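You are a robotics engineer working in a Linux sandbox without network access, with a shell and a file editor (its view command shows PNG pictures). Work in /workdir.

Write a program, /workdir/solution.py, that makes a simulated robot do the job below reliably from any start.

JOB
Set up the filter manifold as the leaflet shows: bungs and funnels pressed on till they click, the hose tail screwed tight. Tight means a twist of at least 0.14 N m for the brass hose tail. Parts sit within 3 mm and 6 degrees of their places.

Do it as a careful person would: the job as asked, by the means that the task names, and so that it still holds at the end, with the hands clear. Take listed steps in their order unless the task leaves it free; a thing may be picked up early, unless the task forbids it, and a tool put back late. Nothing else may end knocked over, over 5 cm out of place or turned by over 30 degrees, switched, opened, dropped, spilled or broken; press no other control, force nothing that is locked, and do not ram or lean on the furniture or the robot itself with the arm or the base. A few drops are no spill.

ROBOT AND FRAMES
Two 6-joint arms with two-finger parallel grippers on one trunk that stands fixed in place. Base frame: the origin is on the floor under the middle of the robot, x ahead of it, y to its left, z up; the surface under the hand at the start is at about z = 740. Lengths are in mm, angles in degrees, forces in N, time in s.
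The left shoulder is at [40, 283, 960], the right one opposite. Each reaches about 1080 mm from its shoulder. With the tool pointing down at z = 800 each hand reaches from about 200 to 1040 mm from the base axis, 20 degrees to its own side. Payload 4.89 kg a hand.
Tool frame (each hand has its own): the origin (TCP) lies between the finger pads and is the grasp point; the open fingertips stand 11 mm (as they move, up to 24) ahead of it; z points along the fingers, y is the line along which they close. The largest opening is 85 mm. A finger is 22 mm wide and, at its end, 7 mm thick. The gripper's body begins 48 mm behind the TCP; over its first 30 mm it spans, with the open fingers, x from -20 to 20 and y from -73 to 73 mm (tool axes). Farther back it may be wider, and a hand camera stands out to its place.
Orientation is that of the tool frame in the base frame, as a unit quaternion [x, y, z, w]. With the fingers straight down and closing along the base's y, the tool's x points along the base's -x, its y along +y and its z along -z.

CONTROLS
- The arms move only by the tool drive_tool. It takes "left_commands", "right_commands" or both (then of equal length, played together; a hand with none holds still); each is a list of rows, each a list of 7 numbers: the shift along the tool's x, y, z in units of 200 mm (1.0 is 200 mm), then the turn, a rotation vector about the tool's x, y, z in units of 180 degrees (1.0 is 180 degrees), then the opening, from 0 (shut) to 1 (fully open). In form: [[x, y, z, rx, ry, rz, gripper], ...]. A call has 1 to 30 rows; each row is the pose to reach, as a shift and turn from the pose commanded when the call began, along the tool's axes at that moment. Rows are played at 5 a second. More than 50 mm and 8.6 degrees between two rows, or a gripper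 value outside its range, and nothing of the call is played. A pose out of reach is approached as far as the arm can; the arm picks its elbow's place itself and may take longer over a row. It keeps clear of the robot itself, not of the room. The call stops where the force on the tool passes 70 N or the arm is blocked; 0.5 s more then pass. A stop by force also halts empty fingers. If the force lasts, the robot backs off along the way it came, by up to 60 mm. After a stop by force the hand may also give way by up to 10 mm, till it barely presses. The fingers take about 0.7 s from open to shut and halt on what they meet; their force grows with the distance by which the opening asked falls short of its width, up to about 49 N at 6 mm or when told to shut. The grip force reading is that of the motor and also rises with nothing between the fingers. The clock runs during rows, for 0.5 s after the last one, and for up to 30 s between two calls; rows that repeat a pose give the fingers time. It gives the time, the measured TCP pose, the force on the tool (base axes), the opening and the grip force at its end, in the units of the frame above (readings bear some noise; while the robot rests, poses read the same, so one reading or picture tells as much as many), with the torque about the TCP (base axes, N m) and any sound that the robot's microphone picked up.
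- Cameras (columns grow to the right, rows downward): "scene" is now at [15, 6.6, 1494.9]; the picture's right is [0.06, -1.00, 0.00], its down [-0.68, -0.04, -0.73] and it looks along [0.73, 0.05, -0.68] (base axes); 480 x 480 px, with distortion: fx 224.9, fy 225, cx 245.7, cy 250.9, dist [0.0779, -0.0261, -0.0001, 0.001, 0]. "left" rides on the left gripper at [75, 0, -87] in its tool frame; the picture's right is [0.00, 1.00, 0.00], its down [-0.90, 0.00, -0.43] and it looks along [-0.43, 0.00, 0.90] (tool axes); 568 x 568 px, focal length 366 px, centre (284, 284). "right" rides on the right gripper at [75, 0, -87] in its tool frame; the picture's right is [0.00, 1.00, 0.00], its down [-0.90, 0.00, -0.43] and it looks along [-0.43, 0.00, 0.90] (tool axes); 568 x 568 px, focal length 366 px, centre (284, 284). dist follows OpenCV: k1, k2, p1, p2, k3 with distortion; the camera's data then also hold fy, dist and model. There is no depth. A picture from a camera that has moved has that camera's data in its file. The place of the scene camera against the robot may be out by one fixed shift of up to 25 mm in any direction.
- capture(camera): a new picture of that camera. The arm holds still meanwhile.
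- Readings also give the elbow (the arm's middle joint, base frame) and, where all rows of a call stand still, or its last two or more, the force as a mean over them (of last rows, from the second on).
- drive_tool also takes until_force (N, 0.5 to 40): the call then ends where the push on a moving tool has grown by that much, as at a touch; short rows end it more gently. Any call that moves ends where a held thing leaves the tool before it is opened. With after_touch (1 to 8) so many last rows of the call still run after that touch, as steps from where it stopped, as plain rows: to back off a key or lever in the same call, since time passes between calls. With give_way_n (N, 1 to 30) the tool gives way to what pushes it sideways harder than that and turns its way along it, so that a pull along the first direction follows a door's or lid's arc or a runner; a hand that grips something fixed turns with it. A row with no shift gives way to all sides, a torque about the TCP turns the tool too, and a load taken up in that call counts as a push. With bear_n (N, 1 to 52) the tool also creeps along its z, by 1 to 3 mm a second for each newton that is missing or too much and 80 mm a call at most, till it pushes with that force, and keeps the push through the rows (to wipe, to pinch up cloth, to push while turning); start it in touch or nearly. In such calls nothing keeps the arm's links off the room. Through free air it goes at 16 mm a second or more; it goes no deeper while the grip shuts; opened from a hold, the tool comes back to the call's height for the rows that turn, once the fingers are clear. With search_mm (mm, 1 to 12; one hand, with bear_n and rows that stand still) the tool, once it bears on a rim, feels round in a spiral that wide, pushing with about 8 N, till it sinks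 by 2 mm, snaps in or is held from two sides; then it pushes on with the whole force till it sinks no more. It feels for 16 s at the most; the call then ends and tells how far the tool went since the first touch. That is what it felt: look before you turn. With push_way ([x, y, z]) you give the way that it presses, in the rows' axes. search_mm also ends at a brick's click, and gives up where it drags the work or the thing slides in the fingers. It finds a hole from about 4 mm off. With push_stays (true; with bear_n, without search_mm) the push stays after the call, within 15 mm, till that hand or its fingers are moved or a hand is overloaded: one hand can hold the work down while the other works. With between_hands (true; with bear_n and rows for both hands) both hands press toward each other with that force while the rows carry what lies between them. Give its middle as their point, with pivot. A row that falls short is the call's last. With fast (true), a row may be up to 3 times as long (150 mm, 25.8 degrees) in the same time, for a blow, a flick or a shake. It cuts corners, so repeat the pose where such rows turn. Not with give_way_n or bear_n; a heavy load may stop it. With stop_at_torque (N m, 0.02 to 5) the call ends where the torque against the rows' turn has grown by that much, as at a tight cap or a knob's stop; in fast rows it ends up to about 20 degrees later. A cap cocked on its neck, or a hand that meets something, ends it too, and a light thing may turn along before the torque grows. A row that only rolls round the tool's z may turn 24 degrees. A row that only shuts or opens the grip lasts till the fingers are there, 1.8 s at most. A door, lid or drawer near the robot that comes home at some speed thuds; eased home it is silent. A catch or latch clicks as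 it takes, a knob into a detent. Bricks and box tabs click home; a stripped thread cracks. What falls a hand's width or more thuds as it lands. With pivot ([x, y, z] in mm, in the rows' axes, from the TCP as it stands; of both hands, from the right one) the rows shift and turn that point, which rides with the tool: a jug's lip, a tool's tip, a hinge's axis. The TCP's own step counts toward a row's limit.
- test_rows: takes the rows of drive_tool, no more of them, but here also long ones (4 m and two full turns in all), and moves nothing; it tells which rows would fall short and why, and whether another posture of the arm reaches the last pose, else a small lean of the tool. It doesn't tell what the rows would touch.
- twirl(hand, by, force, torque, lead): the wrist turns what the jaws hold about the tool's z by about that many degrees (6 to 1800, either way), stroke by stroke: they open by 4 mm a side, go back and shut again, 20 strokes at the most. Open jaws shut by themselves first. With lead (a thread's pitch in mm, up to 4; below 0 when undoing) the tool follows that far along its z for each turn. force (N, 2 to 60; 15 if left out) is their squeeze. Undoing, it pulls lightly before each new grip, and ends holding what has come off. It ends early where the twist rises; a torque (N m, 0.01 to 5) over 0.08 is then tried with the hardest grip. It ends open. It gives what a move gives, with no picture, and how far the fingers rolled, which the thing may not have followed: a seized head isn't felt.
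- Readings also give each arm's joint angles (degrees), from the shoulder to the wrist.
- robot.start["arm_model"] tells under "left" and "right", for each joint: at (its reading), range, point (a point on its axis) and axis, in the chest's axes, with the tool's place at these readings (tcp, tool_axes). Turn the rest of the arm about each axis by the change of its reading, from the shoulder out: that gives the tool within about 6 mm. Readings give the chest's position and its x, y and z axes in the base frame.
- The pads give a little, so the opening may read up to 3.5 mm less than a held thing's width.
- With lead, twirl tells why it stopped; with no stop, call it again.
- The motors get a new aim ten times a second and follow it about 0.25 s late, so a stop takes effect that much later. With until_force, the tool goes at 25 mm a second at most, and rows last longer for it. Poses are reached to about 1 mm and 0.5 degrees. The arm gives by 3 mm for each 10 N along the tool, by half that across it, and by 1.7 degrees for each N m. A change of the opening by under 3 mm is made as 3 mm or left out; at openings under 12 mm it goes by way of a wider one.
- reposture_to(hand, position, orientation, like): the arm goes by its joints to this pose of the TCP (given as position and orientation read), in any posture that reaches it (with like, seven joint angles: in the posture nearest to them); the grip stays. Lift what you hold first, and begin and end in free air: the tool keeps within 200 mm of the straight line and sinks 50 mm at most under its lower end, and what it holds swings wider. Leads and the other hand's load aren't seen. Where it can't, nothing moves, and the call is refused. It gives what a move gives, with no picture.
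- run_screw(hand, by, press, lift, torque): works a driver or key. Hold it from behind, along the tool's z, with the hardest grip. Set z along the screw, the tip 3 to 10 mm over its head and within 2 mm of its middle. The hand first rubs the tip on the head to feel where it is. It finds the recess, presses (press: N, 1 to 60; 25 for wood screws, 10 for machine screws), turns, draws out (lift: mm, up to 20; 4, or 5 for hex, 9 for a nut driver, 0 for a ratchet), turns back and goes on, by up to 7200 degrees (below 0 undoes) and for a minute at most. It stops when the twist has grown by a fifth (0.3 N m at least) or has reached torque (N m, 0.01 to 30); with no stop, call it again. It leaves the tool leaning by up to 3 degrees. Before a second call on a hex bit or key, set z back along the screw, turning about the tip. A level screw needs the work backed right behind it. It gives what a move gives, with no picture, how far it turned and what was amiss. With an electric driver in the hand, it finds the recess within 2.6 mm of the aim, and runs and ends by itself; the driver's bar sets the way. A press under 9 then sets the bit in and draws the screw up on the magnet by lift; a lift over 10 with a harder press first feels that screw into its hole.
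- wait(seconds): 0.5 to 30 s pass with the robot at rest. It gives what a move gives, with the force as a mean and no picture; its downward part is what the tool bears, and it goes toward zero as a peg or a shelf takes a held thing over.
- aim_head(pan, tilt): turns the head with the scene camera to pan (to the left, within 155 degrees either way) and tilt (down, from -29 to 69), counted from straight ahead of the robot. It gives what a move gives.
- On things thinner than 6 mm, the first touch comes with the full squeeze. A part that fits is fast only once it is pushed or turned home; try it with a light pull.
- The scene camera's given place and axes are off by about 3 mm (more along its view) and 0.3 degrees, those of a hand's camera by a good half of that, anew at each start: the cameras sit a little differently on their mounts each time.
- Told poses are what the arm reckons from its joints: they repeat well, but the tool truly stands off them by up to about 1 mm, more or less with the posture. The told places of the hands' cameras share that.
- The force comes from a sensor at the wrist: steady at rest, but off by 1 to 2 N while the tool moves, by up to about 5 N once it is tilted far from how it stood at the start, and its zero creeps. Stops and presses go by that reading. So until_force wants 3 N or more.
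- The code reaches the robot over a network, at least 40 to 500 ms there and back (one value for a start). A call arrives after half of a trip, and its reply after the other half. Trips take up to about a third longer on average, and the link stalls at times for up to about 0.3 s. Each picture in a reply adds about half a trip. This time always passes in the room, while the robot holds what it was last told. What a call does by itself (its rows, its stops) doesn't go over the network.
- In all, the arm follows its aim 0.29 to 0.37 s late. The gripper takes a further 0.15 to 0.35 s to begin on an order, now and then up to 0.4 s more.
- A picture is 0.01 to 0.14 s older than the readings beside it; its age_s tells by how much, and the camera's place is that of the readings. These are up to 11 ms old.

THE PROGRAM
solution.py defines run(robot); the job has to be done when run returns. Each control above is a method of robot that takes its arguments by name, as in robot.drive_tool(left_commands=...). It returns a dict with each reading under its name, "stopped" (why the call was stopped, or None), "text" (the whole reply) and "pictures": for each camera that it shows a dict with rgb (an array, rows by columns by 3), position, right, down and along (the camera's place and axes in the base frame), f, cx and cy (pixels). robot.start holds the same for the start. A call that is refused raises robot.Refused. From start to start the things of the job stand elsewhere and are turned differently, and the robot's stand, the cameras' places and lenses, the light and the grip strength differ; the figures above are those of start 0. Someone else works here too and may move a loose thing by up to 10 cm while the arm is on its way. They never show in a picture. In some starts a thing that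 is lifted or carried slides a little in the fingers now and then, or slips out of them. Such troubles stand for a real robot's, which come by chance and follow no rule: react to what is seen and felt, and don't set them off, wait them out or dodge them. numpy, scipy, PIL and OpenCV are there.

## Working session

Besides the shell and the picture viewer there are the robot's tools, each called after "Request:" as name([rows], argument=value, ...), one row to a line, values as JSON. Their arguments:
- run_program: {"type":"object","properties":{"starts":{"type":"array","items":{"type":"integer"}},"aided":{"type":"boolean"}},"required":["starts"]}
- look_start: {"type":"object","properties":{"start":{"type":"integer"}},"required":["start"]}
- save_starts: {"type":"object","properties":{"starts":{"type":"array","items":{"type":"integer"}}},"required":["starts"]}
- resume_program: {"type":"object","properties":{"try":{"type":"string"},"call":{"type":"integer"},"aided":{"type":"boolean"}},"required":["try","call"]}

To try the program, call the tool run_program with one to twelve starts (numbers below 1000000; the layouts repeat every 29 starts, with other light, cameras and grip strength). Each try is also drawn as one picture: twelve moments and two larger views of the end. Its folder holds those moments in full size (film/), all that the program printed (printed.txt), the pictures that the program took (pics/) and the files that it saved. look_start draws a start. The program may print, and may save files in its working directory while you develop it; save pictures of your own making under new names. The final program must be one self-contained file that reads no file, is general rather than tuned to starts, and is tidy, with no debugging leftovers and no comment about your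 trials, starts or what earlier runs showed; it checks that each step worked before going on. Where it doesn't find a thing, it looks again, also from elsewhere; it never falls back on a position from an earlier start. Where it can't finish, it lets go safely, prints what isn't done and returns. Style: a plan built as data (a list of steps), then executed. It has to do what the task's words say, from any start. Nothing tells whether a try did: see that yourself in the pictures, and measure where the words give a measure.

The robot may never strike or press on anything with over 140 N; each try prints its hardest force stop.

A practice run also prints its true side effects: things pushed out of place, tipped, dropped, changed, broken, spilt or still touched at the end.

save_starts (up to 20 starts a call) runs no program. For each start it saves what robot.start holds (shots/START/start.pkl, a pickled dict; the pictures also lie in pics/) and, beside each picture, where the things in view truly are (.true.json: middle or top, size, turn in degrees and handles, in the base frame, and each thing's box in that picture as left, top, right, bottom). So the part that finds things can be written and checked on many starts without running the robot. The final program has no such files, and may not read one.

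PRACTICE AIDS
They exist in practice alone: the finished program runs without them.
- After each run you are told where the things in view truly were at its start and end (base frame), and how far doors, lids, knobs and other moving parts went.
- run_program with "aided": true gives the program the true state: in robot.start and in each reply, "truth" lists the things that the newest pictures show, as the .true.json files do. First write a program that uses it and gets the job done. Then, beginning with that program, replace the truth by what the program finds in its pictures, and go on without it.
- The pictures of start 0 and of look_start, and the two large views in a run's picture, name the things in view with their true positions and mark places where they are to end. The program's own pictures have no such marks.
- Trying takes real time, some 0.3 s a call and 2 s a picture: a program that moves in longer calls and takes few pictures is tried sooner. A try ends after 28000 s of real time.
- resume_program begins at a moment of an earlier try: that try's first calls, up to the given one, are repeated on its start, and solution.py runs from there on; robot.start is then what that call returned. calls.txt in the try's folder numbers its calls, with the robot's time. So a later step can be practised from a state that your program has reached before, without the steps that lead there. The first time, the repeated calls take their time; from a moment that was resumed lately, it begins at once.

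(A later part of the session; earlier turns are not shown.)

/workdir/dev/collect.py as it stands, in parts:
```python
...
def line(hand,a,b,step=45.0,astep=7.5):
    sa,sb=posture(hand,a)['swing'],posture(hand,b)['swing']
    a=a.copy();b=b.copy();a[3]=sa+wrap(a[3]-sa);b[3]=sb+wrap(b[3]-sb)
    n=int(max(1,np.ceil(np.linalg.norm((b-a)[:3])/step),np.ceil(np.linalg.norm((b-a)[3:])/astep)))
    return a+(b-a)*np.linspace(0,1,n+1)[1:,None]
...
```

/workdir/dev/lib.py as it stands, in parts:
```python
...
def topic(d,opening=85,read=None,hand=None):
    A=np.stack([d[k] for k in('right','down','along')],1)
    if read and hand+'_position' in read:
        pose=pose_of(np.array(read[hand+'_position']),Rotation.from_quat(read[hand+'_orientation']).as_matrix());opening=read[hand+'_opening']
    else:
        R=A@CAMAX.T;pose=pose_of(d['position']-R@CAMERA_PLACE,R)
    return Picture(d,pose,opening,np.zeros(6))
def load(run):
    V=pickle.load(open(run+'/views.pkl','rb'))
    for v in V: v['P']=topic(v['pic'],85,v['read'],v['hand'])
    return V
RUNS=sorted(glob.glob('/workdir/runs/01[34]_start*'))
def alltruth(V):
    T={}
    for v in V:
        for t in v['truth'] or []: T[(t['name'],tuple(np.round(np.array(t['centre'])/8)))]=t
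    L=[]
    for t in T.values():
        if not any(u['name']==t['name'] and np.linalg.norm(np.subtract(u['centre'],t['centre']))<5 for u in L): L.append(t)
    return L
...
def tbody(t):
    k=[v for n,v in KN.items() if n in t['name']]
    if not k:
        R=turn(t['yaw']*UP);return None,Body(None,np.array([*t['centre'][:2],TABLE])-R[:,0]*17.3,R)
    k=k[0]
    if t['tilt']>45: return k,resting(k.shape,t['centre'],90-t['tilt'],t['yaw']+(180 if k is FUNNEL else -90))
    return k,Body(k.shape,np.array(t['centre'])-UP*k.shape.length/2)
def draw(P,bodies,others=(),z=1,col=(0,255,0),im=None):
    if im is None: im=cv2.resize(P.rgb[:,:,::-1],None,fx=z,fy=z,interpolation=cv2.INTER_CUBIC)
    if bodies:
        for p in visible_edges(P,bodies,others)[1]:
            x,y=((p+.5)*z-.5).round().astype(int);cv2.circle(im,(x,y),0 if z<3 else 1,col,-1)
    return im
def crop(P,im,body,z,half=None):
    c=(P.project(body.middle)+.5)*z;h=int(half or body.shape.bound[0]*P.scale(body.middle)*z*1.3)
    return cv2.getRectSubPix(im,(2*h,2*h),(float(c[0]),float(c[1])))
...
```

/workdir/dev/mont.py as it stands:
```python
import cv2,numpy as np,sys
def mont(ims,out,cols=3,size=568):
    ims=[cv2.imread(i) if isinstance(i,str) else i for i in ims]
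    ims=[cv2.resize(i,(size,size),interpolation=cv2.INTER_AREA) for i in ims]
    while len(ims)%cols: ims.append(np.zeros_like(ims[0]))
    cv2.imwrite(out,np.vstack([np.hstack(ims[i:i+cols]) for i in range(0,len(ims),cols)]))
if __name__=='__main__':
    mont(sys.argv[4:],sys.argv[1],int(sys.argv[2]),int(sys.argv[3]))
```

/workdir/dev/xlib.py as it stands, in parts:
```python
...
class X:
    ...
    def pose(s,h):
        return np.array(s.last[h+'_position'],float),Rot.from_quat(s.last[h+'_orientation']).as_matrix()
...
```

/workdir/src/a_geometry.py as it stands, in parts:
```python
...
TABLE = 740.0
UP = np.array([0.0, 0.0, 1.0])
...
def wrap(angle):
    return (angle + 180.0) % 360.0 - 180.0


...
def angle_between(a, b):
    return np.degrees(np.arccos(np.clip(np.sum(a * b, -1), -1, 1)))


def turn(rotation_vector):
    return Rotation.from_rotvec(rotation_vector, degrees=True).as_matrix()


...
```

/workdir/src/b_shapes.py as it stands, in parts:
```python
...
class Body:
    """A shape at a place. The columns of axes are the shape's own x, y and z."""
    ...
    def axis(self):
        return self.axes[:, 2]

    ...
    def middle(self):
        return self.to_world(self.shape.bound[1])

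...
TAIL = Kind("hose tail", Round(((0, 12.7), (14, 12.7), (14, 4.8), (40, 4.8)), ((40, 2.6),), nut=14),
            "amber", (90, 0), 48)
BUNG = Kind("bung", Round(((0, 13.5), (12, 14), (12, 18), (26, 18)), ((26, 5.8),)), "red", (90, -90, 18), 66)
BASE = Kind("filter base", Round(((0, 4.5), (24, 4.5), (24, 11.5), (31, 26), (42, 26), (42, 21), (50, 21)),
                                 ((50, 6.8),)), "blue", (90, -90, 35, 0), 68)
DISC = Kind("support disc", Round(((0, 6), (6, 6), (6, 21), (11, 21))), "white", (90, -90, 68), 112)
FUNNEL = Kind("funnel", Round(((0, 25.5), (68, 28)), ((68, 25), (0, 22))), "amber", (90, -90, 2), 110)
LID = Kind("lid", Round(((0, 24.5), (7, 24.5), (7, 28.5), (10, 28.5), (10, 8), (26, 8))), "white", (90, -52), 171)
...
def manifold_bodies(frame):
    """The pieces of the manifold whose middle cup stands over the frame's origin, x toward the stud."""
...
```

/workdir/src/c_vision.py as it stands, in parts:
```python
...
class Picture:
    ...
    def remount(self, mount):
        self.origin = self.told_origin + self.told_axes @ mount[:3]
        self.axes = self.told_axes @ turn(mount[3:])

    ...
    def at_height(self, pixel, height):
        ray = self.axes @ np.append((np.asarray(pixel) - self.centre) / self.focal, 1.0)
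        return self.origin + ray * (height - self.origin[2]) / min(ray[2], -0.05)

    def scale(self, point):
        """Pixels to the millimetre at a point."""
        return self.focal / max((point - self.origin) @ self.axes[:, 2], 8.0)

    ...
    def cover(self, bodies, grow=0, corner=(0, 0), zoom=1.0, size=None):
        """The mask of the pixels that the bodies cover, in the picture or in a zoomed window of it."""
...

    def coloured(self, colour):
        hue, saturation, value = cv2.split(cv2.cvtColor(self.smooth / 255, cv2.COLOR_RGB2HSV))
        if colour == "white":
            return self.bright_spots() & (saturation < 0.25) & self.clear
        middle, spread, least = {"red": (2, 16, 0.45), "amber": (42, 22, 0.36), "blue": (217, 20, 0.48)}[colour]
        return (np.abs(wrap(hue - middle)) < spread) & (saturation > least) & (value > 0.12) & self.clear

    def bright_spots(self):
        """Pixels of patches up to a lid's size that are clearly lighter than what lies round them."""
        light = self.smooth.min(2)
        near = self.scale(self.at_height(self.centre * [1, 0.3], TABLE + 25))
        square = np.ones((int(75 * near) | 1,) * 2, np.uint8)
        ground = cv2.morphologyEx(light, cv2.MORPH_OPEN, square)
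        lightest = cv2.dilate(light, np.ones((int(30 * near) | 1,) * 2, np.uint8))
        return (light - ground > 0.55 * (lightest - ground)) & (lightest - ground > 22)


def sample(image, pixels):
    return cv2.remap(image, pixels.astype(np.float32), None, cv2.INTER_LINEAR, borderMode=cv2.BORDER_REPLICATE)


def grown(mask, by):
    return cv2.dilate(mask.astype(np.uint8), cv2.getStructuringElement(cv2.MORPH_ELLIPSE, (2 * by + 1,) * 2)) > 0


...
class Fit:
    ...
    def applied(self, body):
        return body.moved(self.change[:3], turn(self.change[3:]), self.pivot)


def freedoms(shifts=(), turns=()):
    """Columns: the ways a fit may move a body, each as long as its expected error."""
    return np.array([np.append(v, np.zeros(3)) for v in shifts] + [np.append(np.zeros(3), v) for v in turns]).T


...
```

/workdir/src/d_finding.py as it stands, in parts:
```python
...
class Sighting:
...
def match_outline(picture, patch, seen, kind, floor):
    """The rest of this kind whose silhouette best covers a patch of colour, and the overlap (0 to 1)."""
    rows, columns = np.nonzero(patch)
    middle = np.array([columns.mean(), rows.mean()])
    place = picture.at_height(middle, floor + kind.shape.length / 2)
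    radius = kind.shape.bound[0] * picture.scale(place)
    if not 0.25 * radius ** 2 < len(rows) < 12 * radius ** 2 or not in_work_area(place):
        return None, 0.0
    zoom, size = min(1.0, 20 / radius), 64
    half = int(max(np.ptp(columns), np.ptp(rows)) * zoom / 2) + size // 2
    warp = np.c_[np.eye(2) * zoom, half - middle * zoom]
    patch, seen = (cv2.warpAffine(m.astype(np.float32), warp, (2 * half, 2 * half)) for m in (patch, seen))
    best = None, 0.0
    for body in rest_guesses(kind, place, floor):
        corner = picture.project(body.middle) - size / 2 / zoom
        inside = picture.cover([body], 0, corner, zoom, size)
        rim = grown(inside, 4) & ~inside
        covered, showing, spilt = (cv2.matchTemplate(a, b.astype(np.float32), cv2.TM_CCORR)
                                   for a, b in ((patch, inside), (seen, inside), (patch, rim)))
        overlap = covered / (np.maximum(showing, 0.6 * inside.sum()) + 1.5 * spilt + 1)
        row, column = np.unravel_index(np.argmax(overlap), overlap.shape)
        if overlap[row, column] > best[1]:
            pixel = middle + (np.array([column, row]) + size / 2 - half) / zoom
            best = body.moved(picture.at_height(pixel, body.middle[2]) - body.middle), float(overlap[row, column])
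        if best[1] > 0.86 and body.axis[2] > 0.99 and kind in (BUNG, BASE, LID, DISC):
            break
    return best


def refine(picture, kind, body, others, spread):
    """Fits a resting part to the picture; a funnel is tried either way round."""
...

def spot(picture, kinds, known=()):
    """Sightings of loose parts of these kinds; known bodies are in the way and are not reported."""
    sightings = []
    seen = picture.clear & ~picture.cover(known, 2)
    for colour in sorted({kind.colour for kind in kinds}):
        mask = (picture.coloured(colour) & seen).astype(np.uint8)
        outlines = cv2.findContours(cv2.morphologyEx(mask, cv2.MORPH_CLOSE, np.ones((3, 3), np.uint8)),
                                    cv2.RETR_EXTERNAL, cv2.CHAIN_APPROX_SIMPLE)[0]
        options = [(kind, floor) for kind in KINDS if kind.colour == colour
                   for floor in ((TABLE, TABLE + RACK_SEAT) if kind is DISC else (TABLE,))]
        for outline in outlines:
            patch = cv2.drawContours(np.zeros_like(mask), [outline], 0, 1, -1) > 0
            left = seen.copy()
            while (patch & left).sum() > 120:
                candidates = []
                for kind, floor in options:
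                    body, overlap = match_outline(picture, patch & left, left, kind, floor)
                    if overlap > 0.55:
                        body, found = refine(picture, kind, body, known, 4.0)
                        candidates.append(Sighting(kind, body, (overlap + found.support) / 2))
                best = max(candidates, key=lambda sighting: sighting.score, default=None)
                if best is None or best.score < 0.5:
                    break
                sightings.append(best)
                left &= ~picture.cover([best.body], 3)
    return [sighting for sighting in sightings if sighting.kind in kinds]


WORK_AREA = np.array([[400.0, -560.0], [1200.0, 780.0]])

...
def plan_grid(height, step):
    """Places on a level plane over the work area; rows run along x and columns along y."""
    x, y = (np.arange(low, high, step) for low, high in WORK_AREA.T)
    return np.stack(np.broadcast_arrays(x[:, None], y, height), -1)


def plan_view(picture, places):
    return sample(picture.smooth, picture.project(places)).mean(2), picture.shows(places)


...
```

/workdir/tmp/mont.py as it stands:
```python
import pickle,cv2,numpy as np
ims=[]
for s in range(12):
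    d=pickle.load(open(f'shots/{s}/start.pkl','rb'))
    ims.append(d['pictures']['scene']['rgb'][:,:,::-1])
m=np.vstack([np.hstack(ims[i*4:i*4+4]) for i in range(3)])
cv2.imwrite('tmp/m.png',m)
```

```bash
cd /workdir; sed -i 's/R\[:,0\]\*18.5/R[:,0]*17.3/' dev/lib.py; cat >> dev/lib.py <<'E'
def loadcal(run):
    V=load(run);cal,o,a=pickle.load(open(run+'/cal.pkl','rb'))
    for v in V: v['P'].remount(cal[v['hand']])
    return V,Body(None,o,a)
E
cat > dev/t5.py <<'E'
from lib import *
from collections import defaultdict
S=defaultdict(list);bad=[];ims=[]
for run in RUNS:
    V,fr=loadcal(run);T=[tbody(t) for t in alltruth(V)];T=[t for t in T if t[0]];hits=[0]*len(T);t0=time.time()
    for i,v in enumerate(V):
        if v['tag']!='survey': continue
        for s in spot(v['P'],KINDS,manifold_bodies(fr)):
            d=[np.linalg.norm(s.body.middle-b.middle) if k is s.kind else 999 for k,b in T];j=np.argmin(d)
            if d[j]<8 and angle_between(s.body.axis,T[j][1].axis)<15:
                hits[j]+=1;S[s.kind.name].append([d[j],angle_between(s.body.axis,T[j][1].axis),s.score])
            else:
                print(run[-7:],i,'FALSE',s.kind.name,s.body.middle.round(),s.body.axis,round(s.score,2),round(d[j]));ims.append(crop(v['P'],draw(v['P'],[s.body],z=3),s.body,3))
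    print(run[-7:],len(T),min(hits),'missed',[(T[j][0].name,T[j][1].middle.round()) for j in range(len(T)) if not hits[j]],round(time.time()-t0,1),flush=True)
for k,v in S.items(): print(k,len(v),np.mean(v,0),np.max(v,0),np.min(v,0)[2])
if ims: mont(ims[:48],'/workdir/tmp/m.png',8,200)
E
cd dev; time python t5.py | tail -90
```

```text
start41 0 FALSE support disc [894. 645. 776.] [0. 0. 1.] 0.5 302
start41 1 FALSE support disc [1013.  174.  776.] [0. 0. 1.] 0.51 226
start41 1 FALSE lid [1009.  660.  755.] [ 0.61 -0.1  -0.79] 0.51 786
start41 2 FALSE support disc [ 920. -106.  747.] [-0.19 -0.32  0.93] 0.68 455
start41 3 FALSE lid [1017.  155.  755.] [-0.42 -0.45 -0.79] 0.5 294
start41 9 FALSE support disc [880. 264. 747.] [-0.27  0.26  0.93] 0.56 87
start41 10 FALSE bung [597. 282. 757.] [0.67 0.68 0.31] 0.57 8
start41 10 FALSE support disc [ 881. -325.  776.] [0. 0. 1.] 0.55 671
start41 10 FALSE support disc [ 666. -314.  776.] [0. 0. 1.] 0.55 661
start41 16 1 missed [] 15.3
start42 0 FALSE support disc [603. 798. 747.] [-0.32  0.19  0.93] 0.51 353
start42 2 FALSE funnel [914. -85. 767.] [-0.93 -0.37  0.03] 0.66 5
start42 3 FALSE hose tail [ 893. -104.  751.] [ 0.5  -0.87  0.  ] 0.51 999
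start42 3 FALSE support disc [928. 406. 776.] [0. 0. 1.] 0.53 89
start42 7 FALSE hose tail [ 915. -111.  751.] [0.97 0.25 0.  ] 0.56 999
start42 8 FALSE hose tail [ 796. -121.  751.] [ 0.6 -0.8  0. ] 0.68 999
start42 8 FALSE support disc [1023. -479.  747.] [-0.32  0.19  0.93] 0.52 980
start42 8 FALSE support disc [ 862. -549.  747.] [0.1  0.36 0.93] 0.52 999
start42 9 FALSE hose tail [ 794. -122.  751.] [ 0.58 -0.82  0.  ] 0.69 999
start42 9 FALSE hose tail [ 731. -100.  751.] [-0.3   0.95  0.  ] 0.51 999
start42 10 FALSE hose tail [ 795. -123.  751.] [ 0.57 -0.82  0.  ] 0.75 999
start42 15 1 missed [] 17.8
start44 0 FALSE support disc [881. 163. 747.] [0.1  0.36 0.93] 0.52 306
start44 0 FALSE support disc [873. 210. 747.] [ 0.37 -0.01  0.93] 0.53 260
start44 0 FALSE support disc [571. 757. 747.] [ 0.1  -0.36  0.93] 0.5 316
start44 3 FALSE support disc [887. -81. 747.] [-0.1   0.36  0.93] 0.61 541
start44 7 FALSE hose tail [ 589. -123.  751.] [ 0.23 -0.97  0.  ] 0.74 999
start44 7 FALSE lid [873.  38. 755.] [-0.5   0.35 -0.79] 0.51 288
start44 8 FALSE support disc [1107. -429.  747.] [-0.36 -0.09  0.93] 0.53 939
start44 8 FALSE lid [1162. -446.  755.] [ 0.53  0.32 -0.79] 0.54 339
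start44 10 FALSE hose tail [ 589. -123.  751.] [ 0.22 -0.97  0.  ] 0.7 999
start44 15 0 missed [('support disc', array([615., 445., 776.])), ('support disc', array([690., 445., 776.]))] 15.7
start47 0 FALSE bung [581. 277. 753.] [ 0.  0. -1.] 0.65 6
start47 2 FALSE support disc [817. 505. 747.] [-0.1   0.36  0.93] 0.67 30
start47 7 FALSE hose tail [ 885. -136.  751.] [ 0.98 -0.22  0.  ] 0.74 999
start47 8 FALSE hose tail [ 885. -134.  751.] [ 0.98 -0.21  0.  ] 0.75 999
start47 8 FALSE support disc [ 838. -548.  747.] [0.1  0.36 0.93] 0.5 999
start47 9 FALSE hose tail [ 883. -136.  751.] [ 0.97 -0.24  0.  ] 0.75 999
start47 9 FALSE lid [ 731. -143.  755.] [-0.62 -0.02 -0.79] 0.64 5
start47 10 FALSE hose tail [ 883. -137.  751.] [ 0.97 -0.24  0.  ] 0.77 999
start47 10 FALSE funnel [621.  94. 767.] [-1.    0.08  0.03] 0.63 1
start47 15 0 missed [('filter base', array([556., 449., 765.])), ('support disc', array([665., 495., 776.])), ('funnel', array([621.,  94., 767.]))] 15.6
start49 0 FALSE bung [635. 192. 757.] [-0.85 -0.43  0.31] 0.51 8
start49 0 FALSE lid [479. 224. 755.] [-0.44 -0.43 -0.79] 0.55 371
start49 2 FALSE hose tail [778.  -6. 751.] [-0.99  0.14  0.  ] 0.74 999
start49 2 FALSE support disc [844. 492. 747.] [-0.32 -0.19  0.93] 0.52 53
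start49 3 FALSE hose tail [778.  -6. 751.] [-0.99  0.15  0.  ] 0.67 999
start49 3 FALSE support disc [694. -52. 776.] [0. 0. 1.] 0.55 596
start49 7 FALSE hose tail [778.  -4. 751.] [-1.    0.09  0.  ] 0.64 999
start49 7 FALSE support disc [1023. -492.  747.] [-0.1  -0.36  0.93] 0.51 999
start49 7 FALSE support disc [ 894. -427.  747.] [-0.33  0.19  0.93] 0.53 965
start49 7 FALSE support disc [ 835. -421.  747.] [-0.19 -0.32  0.93] 0.53 957
start49 9 FALSE lid [1147. -339.  755.] [ 0.46 -0.41 -0.79] 0.54 391
start49 15 0 missed [('support disc', array([684., 545., 776.]))] 15.8
start50 0 FALSE bung [605. 248. 753.] [ 0.  0. -1.] 0.65 6
start50 0 FALSE support disc [631. 781. 776.] [0. 0. 1.] 0.53 289
start50 2 FALSE support disc [826. 502. 747.] [0.09 0.36 0.93] 0.56 29
start50 3 FALSE hose tail [535. -54. 751.] [ 0.02 -1.    0.  ] 0.84 999
start50 3 FALSE filter base [557. 457. 765.] [ 0.  0. -1.] 0.54 12
start50 7 FALSE hose tail [533. -51. 751.] [ 0.03 -1.    0.  ] 0.67 999
start50 7 FALSE support disc [571.  23. 747.] [-0.09  0.36  0.93] 0.55 486
start50 8 FALSE support disc [ 984. -484.  747.] [-0.32  0.19  0.93] 0.55 994
start50 10 FALSE hose tail [532. -52. 751.] [ 0. -1.  0.] 0.76 999
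start50 10 FALSE bung [605. 263. 753.] [ 0.  0. -1.] 0.68 9
start50 10 FALSE bung [583. 151. 753.] [ 0.  0. -1.] 0.71 6
start50 15 0 missed [('support disc', array([677., 496., 776.]))] 12.4
start51 0 FALSE hose tail [543. 237. 751.] [-1.    0.02  0.  ] 0.73 999
start51 0 FALSE filter base [860. 360. 765.] [ 0.  0. -1.] 0.64 10
start51 0 FALSE bung [496. 404. 753.] [ 0.  0. -1.] 0.67 7
start51 0 FALSE support disc [612. 783. 776.] [0. 0. 1.] 0.52 288
start51 0 FALSE support disc [570. 782. 776.] [0. 0. 1.] 0.57 291
start51 8 FALSE support disc [ 965. -492.  747.] [-0.1   0.36  0.93] 0.51 999
start51 9 FALSE lid [1100. -224.  753.] [0. 0. 1.] 0.58 251
start51 15 0 missed [('support disc', array([615., 495., 776.]))] 13.8
start55 3 FALSE hose tail [591.  86. 751.] [0.98 0.2  0.  ] 0.58 999
start55 7 FALSE support disc [ 852. -554.  776.] [0. 0. 1.] 0.51 953
start55 7 FALSE support disc [ 495. -553.  776.] [0. 0. 1.] 0.53 956
start55 7 FALSE support disc [ 555. -553.  776.] [0. 0. 1.] 0.51 950
start55 10 FALSE funnel [ 866. -340.  767.] [0.97 0.26 0.03] 0.55 26
start55 10 FALSE hose tail [591.  87. 751.] [0.98 0.21 0.  ] 0.69 999
start55 10 FALSE support disc [781. 312. 747.] [0.   0.37 0.93] 0.52 89
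start55 10 FALSE support disc [444. 252. 747.] [-0.37  0.    0.93] 0.51 225
start55 10 FALSE support disc [444. 208. 747.] [-0.36 -0.1   0.93] 0.53 255
start55 15 0 missed [('support disc', array([615., 395., 776.])), ('support disc', array([690., 395., 776.])), ('funnel', array([ 595., -393.,  767.])), ('funnel', array([ 858., -365.,  767.]))] 18.1
filter base 91 [1.24 0.   0.81] [3.21 0.   0.91] 0.7391414857824685
support disc 72 [1.42 0.   0.87] [4.2  0.   0.95] 0.7820039863081802
bung 130 [1.29 0.   0.86] [4.81 0.   0.91] 0.7554440377401288
funnel 112 [1.43 0.48 0.8 ] [6.76 3.23 0.91] 0.6007319934075182
lid 133 [1.44 0.   0.84] [4.65 0.   0.89] 0.7491261245064624
hose tail 7 [1.07 1.27 0.73] [2.03 1.98 0.81] 0.6861567496157697
real	4m18.167s
user	4m18.098s
sys	0m0.696s
```

```bash
cd /workdir; cat > dev/t6.py <<'E'
from lib import *
ims=[]
for a in sys.argv[1:]:
    r,i=a.split(':');V,fr=loadcal([x for x in RUNS if x.endswith('start'+r)][0]);P=V[int(i)]['P'];im=P.rgb[:,:,::-1].copy()
    for c,col in(('white',(0,255,0)),('amber',(255,0,0)),('red',(255,255,0)),('blue',(0,0,255))):
        m=P.coloured(c);im[m&grown(~m,1)]=col
    ims.append(im)
mont(ims,'/workdir/tmp/m.png',3,568)
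E
cd dev; python t6.py 44:0 47:0 55:0 55:7 55:8 47:10
```

```text
(no output)
```

View /workdir/tmp/m.png

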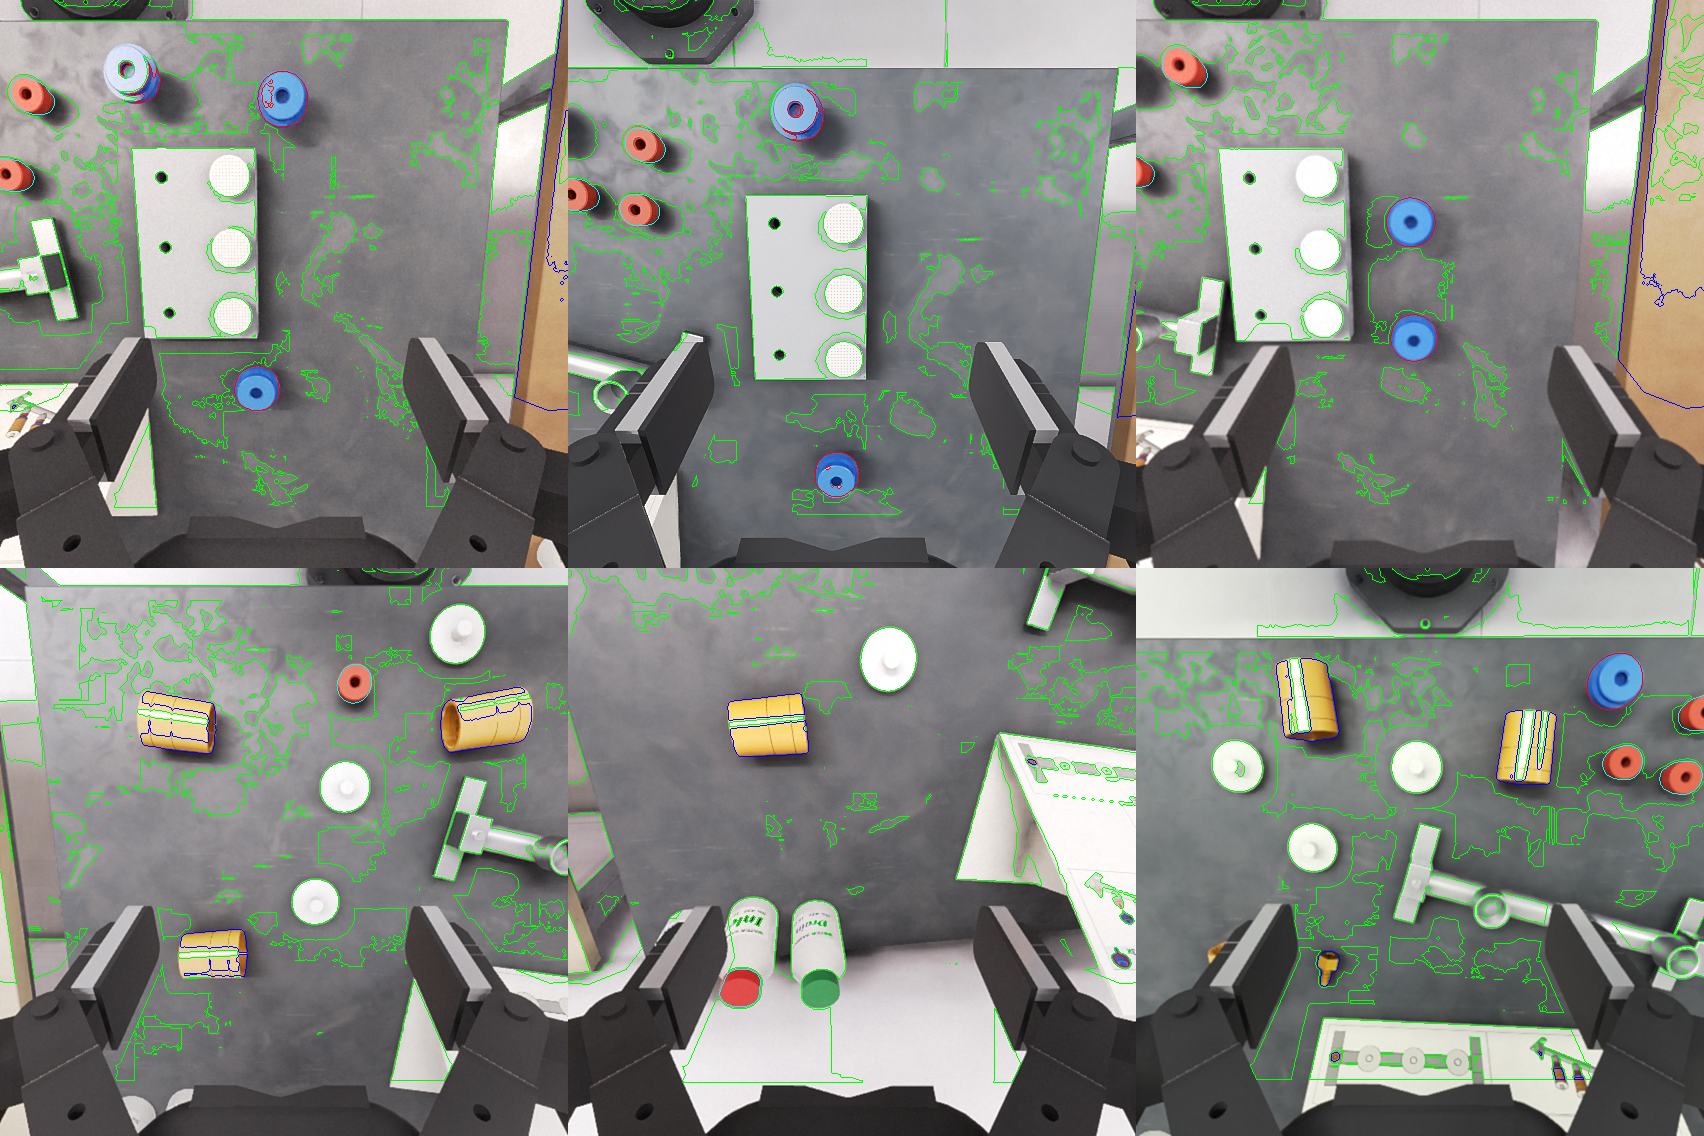

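```bash
cd /workdir; python - <<'E'
s=open('src/c_vision.py').read()
a=s.index('    def coloured');b=s.index('def sample')
s=s[:a]+'''    def coloured(self, colour):
        """The mask of a colour, with the glare that washes it out filled in."""
        plain = self.smooth[self.clear & (np.ptp(self.smooth, axis=2) < 0.3 * self.smooth.max(2))]
        cast = plain.mean(0) / plain.mean() if len(plain) else np.ones(3)
        balanced = np.where(self.smooth.min(2, keepdims=True) > 235, self.smooth, self.smooth / cast)
        hue, saturation, value = cv2.split(cv2.cvtColor(balanced.astype(np.float32) / 255, cv2.COLOR_RGB2HSV))
        middle, spread = {"red": (2, 17), "amber": (43, 23), "blue": (218, 24)}[colour]
        tinted = (np.abs(wrap(hue - middle)) < spread) & self.clear
        strong = tinted & (saturation > 0.42) & (value > 0.12)
        near = self.scale(self.at_height(self.centre * [1, 0.6], TABLE + 25))
        pale = tinted & (saturation > 0.13) & (value > 0.75) & grown(strong, int(14 * near) + 1)
        gap = int(6 * near) + 1
        return strong | pale | (~grown(~grown(strong | pale, gap), gap) & (value > 0.85) & self.clear)


'''+s[b:]
open('src/c_vision.py','w').write(s)
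s=open('src/d_finding.py').read()
s=s.replace("0.6 * inside.sum()","0.85 * inside.sum()")
s=s.replace("""        row, column = np.unravel_index(np.argmax(overlap), overlap.shape)
""","""        overlap -= 0.03 * (body.axis[2] < 0.99 and kind not in (FUNNEL, TAIL))
        row, column = np.unravel_index(np.argmax(overlap), overlap.shape)
""")
a=s.index('def spot(');b=s.index('WORK_AREA =')
s=s[:a]+'''def outlines(mask):
    return cv2.findContours(mask.astype(np.uint8), cv2.RETR_LIST, cv2.CHAIN_APPROX_SIMPLE)[0]


def white_outlines(picture, seen):
    """Oval patches of a disc's or lid's size that are lighter than their surroundings at some level."""
    light, ovals = picture.smooth.min(2) * seen, []
    for level in np.arange(80, 254, 7):
        for outline in outlines(cv2.morphologyEx((light > level).astype(np.uint8), cv2.MORPH_CLOSE, np.ones((3, 3)))):
            area = -cv2.contourArea(outline, True)
            if area > 250 and len(outline) > 8:
                centre, diameters, _ = cv2.fitEllipse(outline)
                longest = max(diameters) / picture.scale(picture.at_height(centre, TABLE + 25))
                fill = area / cv2.contourArea(cv2.convexHull(outline))
                if 34 < longest < 75 and min(diameters) > 0.45 * max(diameters) and fill > 0.87:
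                    ovals.append((fill, np.array(centre), min(diameters), outline))
    kept = []
    for _, centre, diameter, outline in sorted(ovals, key=lambda oval: -oval[0]):
        if all(np.linalg.norm(centre - other) > diameter / 2 for other, _ in kept):
            kept.append((centre, outline))
    return [outline for _, outline in kept]


def spot(picture, known=(), colours=("amber", "red", "blue", "white")):
    """Sightings of loose parts; known bodies are in the way and are not reported."""
    sightings = []
    seen = picture.clear & ~picture.cover(known, 2)
    for colour in colours:
        options = [(kind, floor) for kind in KINDS if kind.colour == colour
                   for floor in ((TABLE, TABLE + RACK_SEAT) if kind is DISC else (TABLE,))]
        for outline in white_outlines(picture, seen) if colour == "white" else outlines(picture.coloured(colour) & seen):
            patch = cv2.drawContours(np.zeros(seen.shape, np.uint8), [outline], 0, 1, -1) > 0
            while cv2.contourArea(outline, True) < 0 and (patch & seen).sum() > 120:
                candidates = []
                for kind, floor in options:
                    body, overlap = match_outline(picture, patch & seen, seen, kind, floor)
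                    if overlap > 0.55:
                        body, found = refine(picture, kind, body, known, 4.0)
                        candidates.append(Sighting(kind, body, (overlap + found.support) / 2))
                best = max(candidates, key=lambda sighting: sighting.score, default=None)
                if best is None or best.score < 0.55:
                    break
                sightings.append(best)
                seen &= ~picture.cover([best.body], 3)
    return sightings


'''+s[b:]
open('src/d_finding.py','w').write(s)
s=open('dev/t5.py').read()
s=s.replace("spot(v['P'],KINDS,manifold_bodies(fr))","spot(v['P'],manifold_bodies(fr))").replace("            else:\n","            elif s.kind is TAIL and not any(k is TAIL for k,b in T): tails.append((*s.body.middle[:2].round().astype(int).tolist(),round(s.score,2)))\n            else:\n").replace("hits=[0]*len(T);","hits=[0]*len(T);tails=[];").replace("round(time.time()-t0,1),flush","round(time.time()-t0,1),tails,flush")
open('dev/t5.py','w').write(s)
E
cd dev; time python t5.py | tail -90
```

```text
start29 0 FALSE support disc [796. 403. 746.] [0. 0. 1.] 0.74 34
start29 15 2 missed [] 6.3 [(734, -89, 0.75), (733, -88, 0.75), (732, -90, 0.69)]
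start30 2 FALSE hose tail [848. -63. 751.] [ 0.2  -0.98  0.  ] 0.64 268
start30 2 FALSE hose tail [809. -50. 751.] [-0.98  0.22  0.  ] 0.56 243
start30 3 FALSE bung [595. -38. 757.] [-0.45 -0.84  0.31] 0.56 7
start30 3 FALSE support disc [827. -73. 747.] [-0.19 -0.32  0.93] 0.55 424
start30 16 1 missed [] 6.0 []
start31 9 FALSE support disc [ 750. -170.  776.] [0. 0. 1.] 0.58 553
start31 15 2 missed [] 7.0 [(745, -256, 0.72), (744, -256, 0.66), (745, -257, 0.78)]
start32 15 1 missed [] 7.0 [(931, 2, 0.75), (928, -1, 0.74), (930, 0, 0.64), (930, -1, 0.62)]
start33 0 FALSE filter base [494. 302. 758.] [0.7  0.43 0.57] 0.63 17
start33 15 1 missed [] 6.7 [(603, 10, 0.69), (598, 4, 0.61), (601, 11, 0.71)]
start34 2 FALSE support disc [868. -68. 747.] [-0.27 -0.26  0.93] 0.58 417
start34 10 FALSE funnel [ 575. -280.  774.] [0. 0. 1.] 0.62 11
start34 10 FALSE support disc [ 873. -174.  747.] [-0.32  0.19  0.93] 0.62 523
start34 15 1 missed [] 7.3 [(642, -208, 0.74), (642, -209, 0.76)]
start36 2 FALSE hose tail [1005. -131.  751.] [ 0.71 -0.7   0.  ] 0.64 200
start36 9 FALSE lid [741. -31. 755.] [-0.62 -0.01 -0.79] 0.66 3
start36 10 FALSE funnel [ 783. -321.  767.] [0.96 0.27 0.03] 0.63 10
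start36 16 2 missed [] 7.3 []
start39 3 FALSE filter base [597. 102. 765.] [ 0.  0. -1.] 0.61 10
start39 15 1 missed [] 7.0 [(759, 72, 0.73), (760, 72, 0.73), (677, -82, 0.55), (759, 74, 0.73), (760, 73, 0.68)]
start41 7 FALSE support disc [ 917. -126.  747.] [-0.27 -0.26  0.93] 0.61 474
start41 10 FALSE support disc [ 667. -331.  747.] [-0.1  -0.36  0.93] 0.57 678
start41 16 1 missed [] 6.9 []
start42 3 FALSE support disc [865. 518. 747.] [-0.19  0.33  0.93] 0.56 41
start42 10 FALSE support disc [ 820. -259.  747.] [-0.19  0.32  0.93] 0.67 752
start42 15 1 missed [] 6.9 [(796, -122, 0.61), (796, -121, 0.68), (794, -122, 0.69), (733, 30, 0.57), (795, -123, 0.76)]
start44 0 FALSE filter base [512. 340. 765.] [ 0.  0. -1.] 0.59 11
start44 15 1 missed [] 5.9 [(589, -123, 0.75), (589, -123, 0.69)]
start47 3 FALSE filter base [545. 179. 758.] [ 0.73 -0.37  0.57] 0.57 13
start47 8 FALSE support disc [ 743. -158.  776.] [0. 0. 1.] 0.56 653
start47 9 FALSE support disc [ 737. -134.  776.] [0. 0. 1.] 0.55 629
start47 10 FALSE funnel [620.  94. 767.] [-1.    0.07  0.03] 0.77 1
start47 15 1 missed [] 6.2 [(885, -136, 0.69), (885, -134, 0.76), (883, -136, 0.76), (883, -137, 0.78)]
start49 15 1 missed [] 8.0 [(778, -6, 0.74), (778, -7, 0.68), (778, -4, 0.69), (776, -4, 0.62), (777, -6, 0.65), (778, -6, 0.68)]
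start50 3 FALSE funnel [671. -51. 767.] [-0.97 -0.24  0.03] 0.61 9
start50 7 FALSE support disc [862.  15. 747.] [-0.19 -0.32  0.93] 0.55 484
start50 15 1 missed [] 7.0 [(535, -54, 0.84), (533, -51, 0.68), (532, -52, 0.78)]
start51 0 FALSE support disc [511. 322. 776.] [0. 0. 1.] 0.65 202
start51 3 FALSE funnel [848.  99. 767.] [-0.92  0.38  0.03] 0.58 2
start51 15 1 missed [] 6.5 [(543, 237, 0.73), (543, 237, 0.73)]
start55 7 FALSE support disc [ 859. -554.  776.] [0. 0. 1.] 0.56 953
start55 15 1 missed [] 6.7 [(591, 86, 0.67), (591, 87, 0.7)]
filter base 102 [1.19 0.   0.8 ] [3.22 0.   0.92] 0.702532479843867
support disc 127 [1.39 0.   0.84] [4.19 0.   0.95] 0.6407642649551897
bung 125 [1.25 0.   0.87] [4.81 0.   0.91] 0.7820145584843706
funnel 115 [1.32 0.45 0.83] [5.36 3.31 0.93] 0.6597110442183092
lid 126 [1.46 0.   0.84] [4.65 0.   0.89] 0.7409947488961055
hose tail 8 [1.05 1.24 0.74] [2.02 1.92 0.82] 0.6973901850327382
real	1m50.386s
user	1m50.378s
sys	0m1.073s
```

```bash
cd /workdir; sed -i 's/((68, 25), (0, 22))/((68, 25), (0, 22), (35, 26.8), (56, 27.6))/' src/b_shapes.py; cat > dev/t7.py <<'E'
from lib import *
ims=[]
L=(('008_start4/r1_above','left',BUNG),('008_start4/b1_above','left',BASE),('008_start4/d1_above','left',DISC),('009_start4/f_above','right',FUNNEL),('009_start4/l_above','right',LID),('011_start4/t_above','right',TAIL),('009_start4/f_pre','right',FUNNEL),('010_start4/t_pre','right',TAIL),('011_start4/t_stand','right',TAIL))
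for f,h,K in L:
    d=pickle.load(open('/workdir/runs/%s.pkl'%f,'rb'));P=topic(d['pic'],read=d['read'],hand=h)
    T=d['truth'];T=T['things'] if isinstance(T,dict) else T
    c=[tbody(t)[1] for t in T if tbody(t)[0] is K]
    if not c: print('no',f);continue
    b=min(c,key=lambda b:np.linalg.norm(b.middle-P.pose[:3]))
    if K is TAIL and b.axis[2]>.9: b=Body(b.shape,b.origin,turn(30*UP))
    r=fit(P,[b],freedoms([3*P.axes[:,0],3*np.cross(UP,P.axes[:,0]),3*UP],3*np.eye(3)),search=5);b2=r.applied(b);print(f,r.change,r.support,r.count)
    ims.append(crop(P,draw(P,[b2],z=4),b2,4))
mont(ims,'/workdir/tmp/m.png',3,600)
E
cd dev; python t7.py
```

```text
008_start4/r1_above [-1.63 -1.9  -2.21  2.09  1.18 -0.01] 0.40679349108505813 148
008_start4/b1_above [ 0.53 -2.01 -3.72  1.25  0.56 -0.  ] 0.38680278443138777 281
008_start4/d1_above [-3.81 -2.52 -0.43 -1.27 -0.71 -0.02] 0.4893665229737761 122
009_start4/f_above [-0.62  0.64  0.09  0.5  -1.05  0.01] 0.4614699839023564 421
009_start4/l_above [-0.72  1.13 -3.26  1.48 -0.61  0.  ] 0.576422410438911 190
no 011_start4/t_above
009_start4/f_pre [-1.67  1.87 -1.54 -0.06 -0.23  0.52] 0.3460120493044294 341
no 010_start4/t_pre
no 011_start4/t_stand
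```

View /workdir/tmp/m.png

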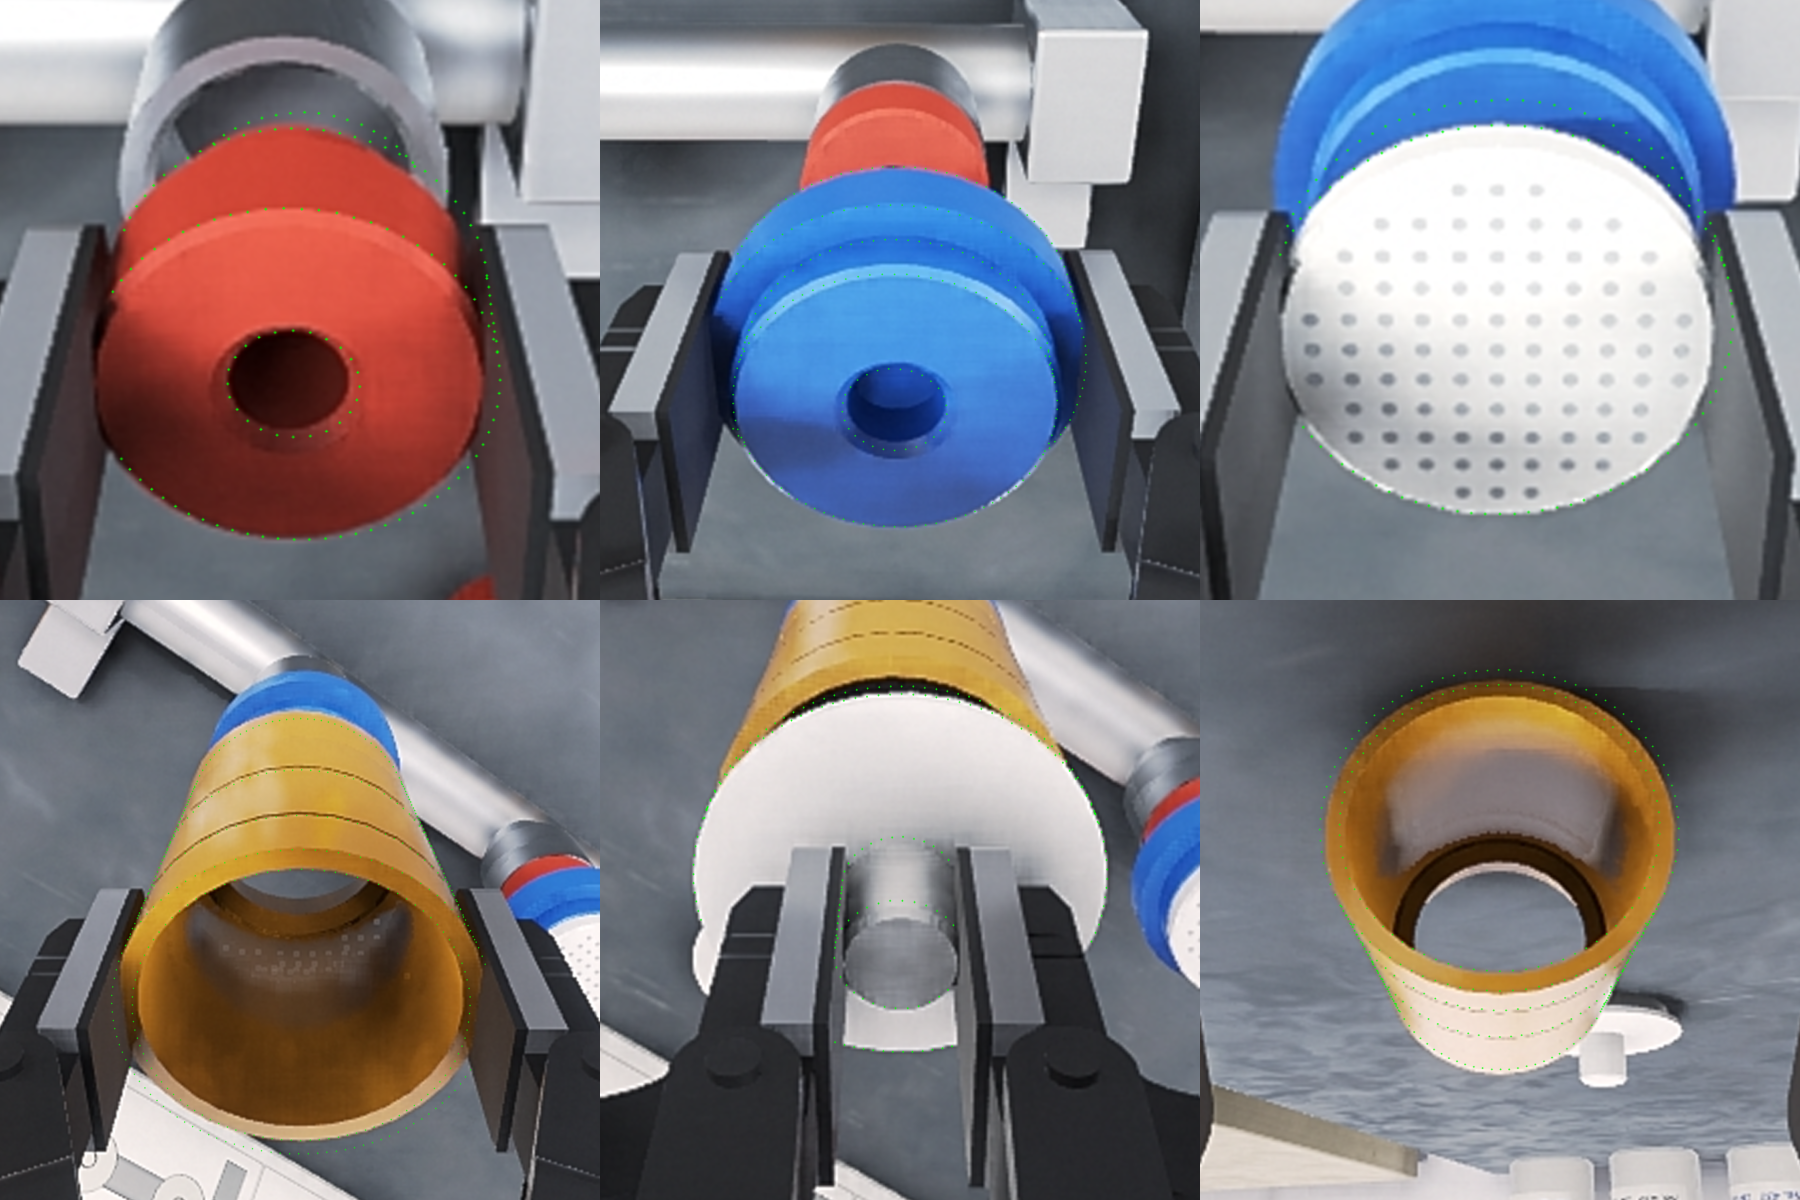

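```bash
cd /workdir; cat > dev/t8.py <<'E'
from lib import *
ims=[]
for run in (RUNS[0],RUNS[8],RUNS[12],RUNS[14]):
    V,fr=loadcal(run);G=plan_grid(TABLE,1.5)
    st=[]
    for v in V:
        if v['tag']=='survey':
            g,s=plan_view(v['P'],G);st.append(np.where(s,g/np.median(g[s])*80,np.nan))
    im=np.nan_to_num(np.nanmin(st,0)).clip(0,255).astype(np.uint8);im=cv2.cvtColor(im,cv2.COLOR_GRAY2BGR)
    for x in range(400,1200,100): cv2.line(im,(0,int((x-400)/1.5)),(20,int((x-400)/1.5)),(0,0,255));cv2.putText(im,str(x),(22,int((x-400)/1.5)+4),0,.4,(0,0,255))
    for y in range(-500,800,100): cv2.line(im,(int((y+560)/1.5),0),(int((y+560)/1.5),20),(0,0,255));cv2.putText(im,str(y),(int((y+560)/1.5),32),0,.4,(0,0,255))
    ims.append(im)
cv2.imwrite('/workdir/tmp/m.png',np.vstack([np.hstack(ims[:2]),np.hstack(ims[2:])]))
# rack and leaflet corners
V,fr=loadcal(RUNS[0]);k=568/480
P=V[2]['P']
for px in((1722-1440,24),(1857-1440,23),(1815-1440,222),(1710-1440,215)): print('rack',P.at_height(np.array(px)*k,765))
P=V[9]['P']
for px in((1575-1440,1220-960),(1830-1440,1209-960)): print('leaf',P.at_height(np.array(px)*k,742))
P=V[8]['P']
for px in((1278-960,1206-960),(1255-960,1300-960)): print('leaf side',P.at_height(np.array(px)*k,742))
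E
cd dev; python t8.py 2>&1 | grep -v -i warn
```

```text
  im=np.nan_to_num(np.nanmin(st,0)).clip(0,255).astype(np.uint8);im=cv2.cvtColor(im,cv2.COLOR_GRAY2BGR)
rack [752.26 308.   765.  ]
rack [755.54 438.91 765.  ]
rack [964.47 436.44 765.  ]
rack [963.2 303.9 765. ]
leaf [1034.54 -180.5   742.  ]
leaf [1066.71  240.3   742.  ]
leaf side [1035.17 -171.36  742.  ]
leaf side [1226.03 -193.95  742.  ]
```

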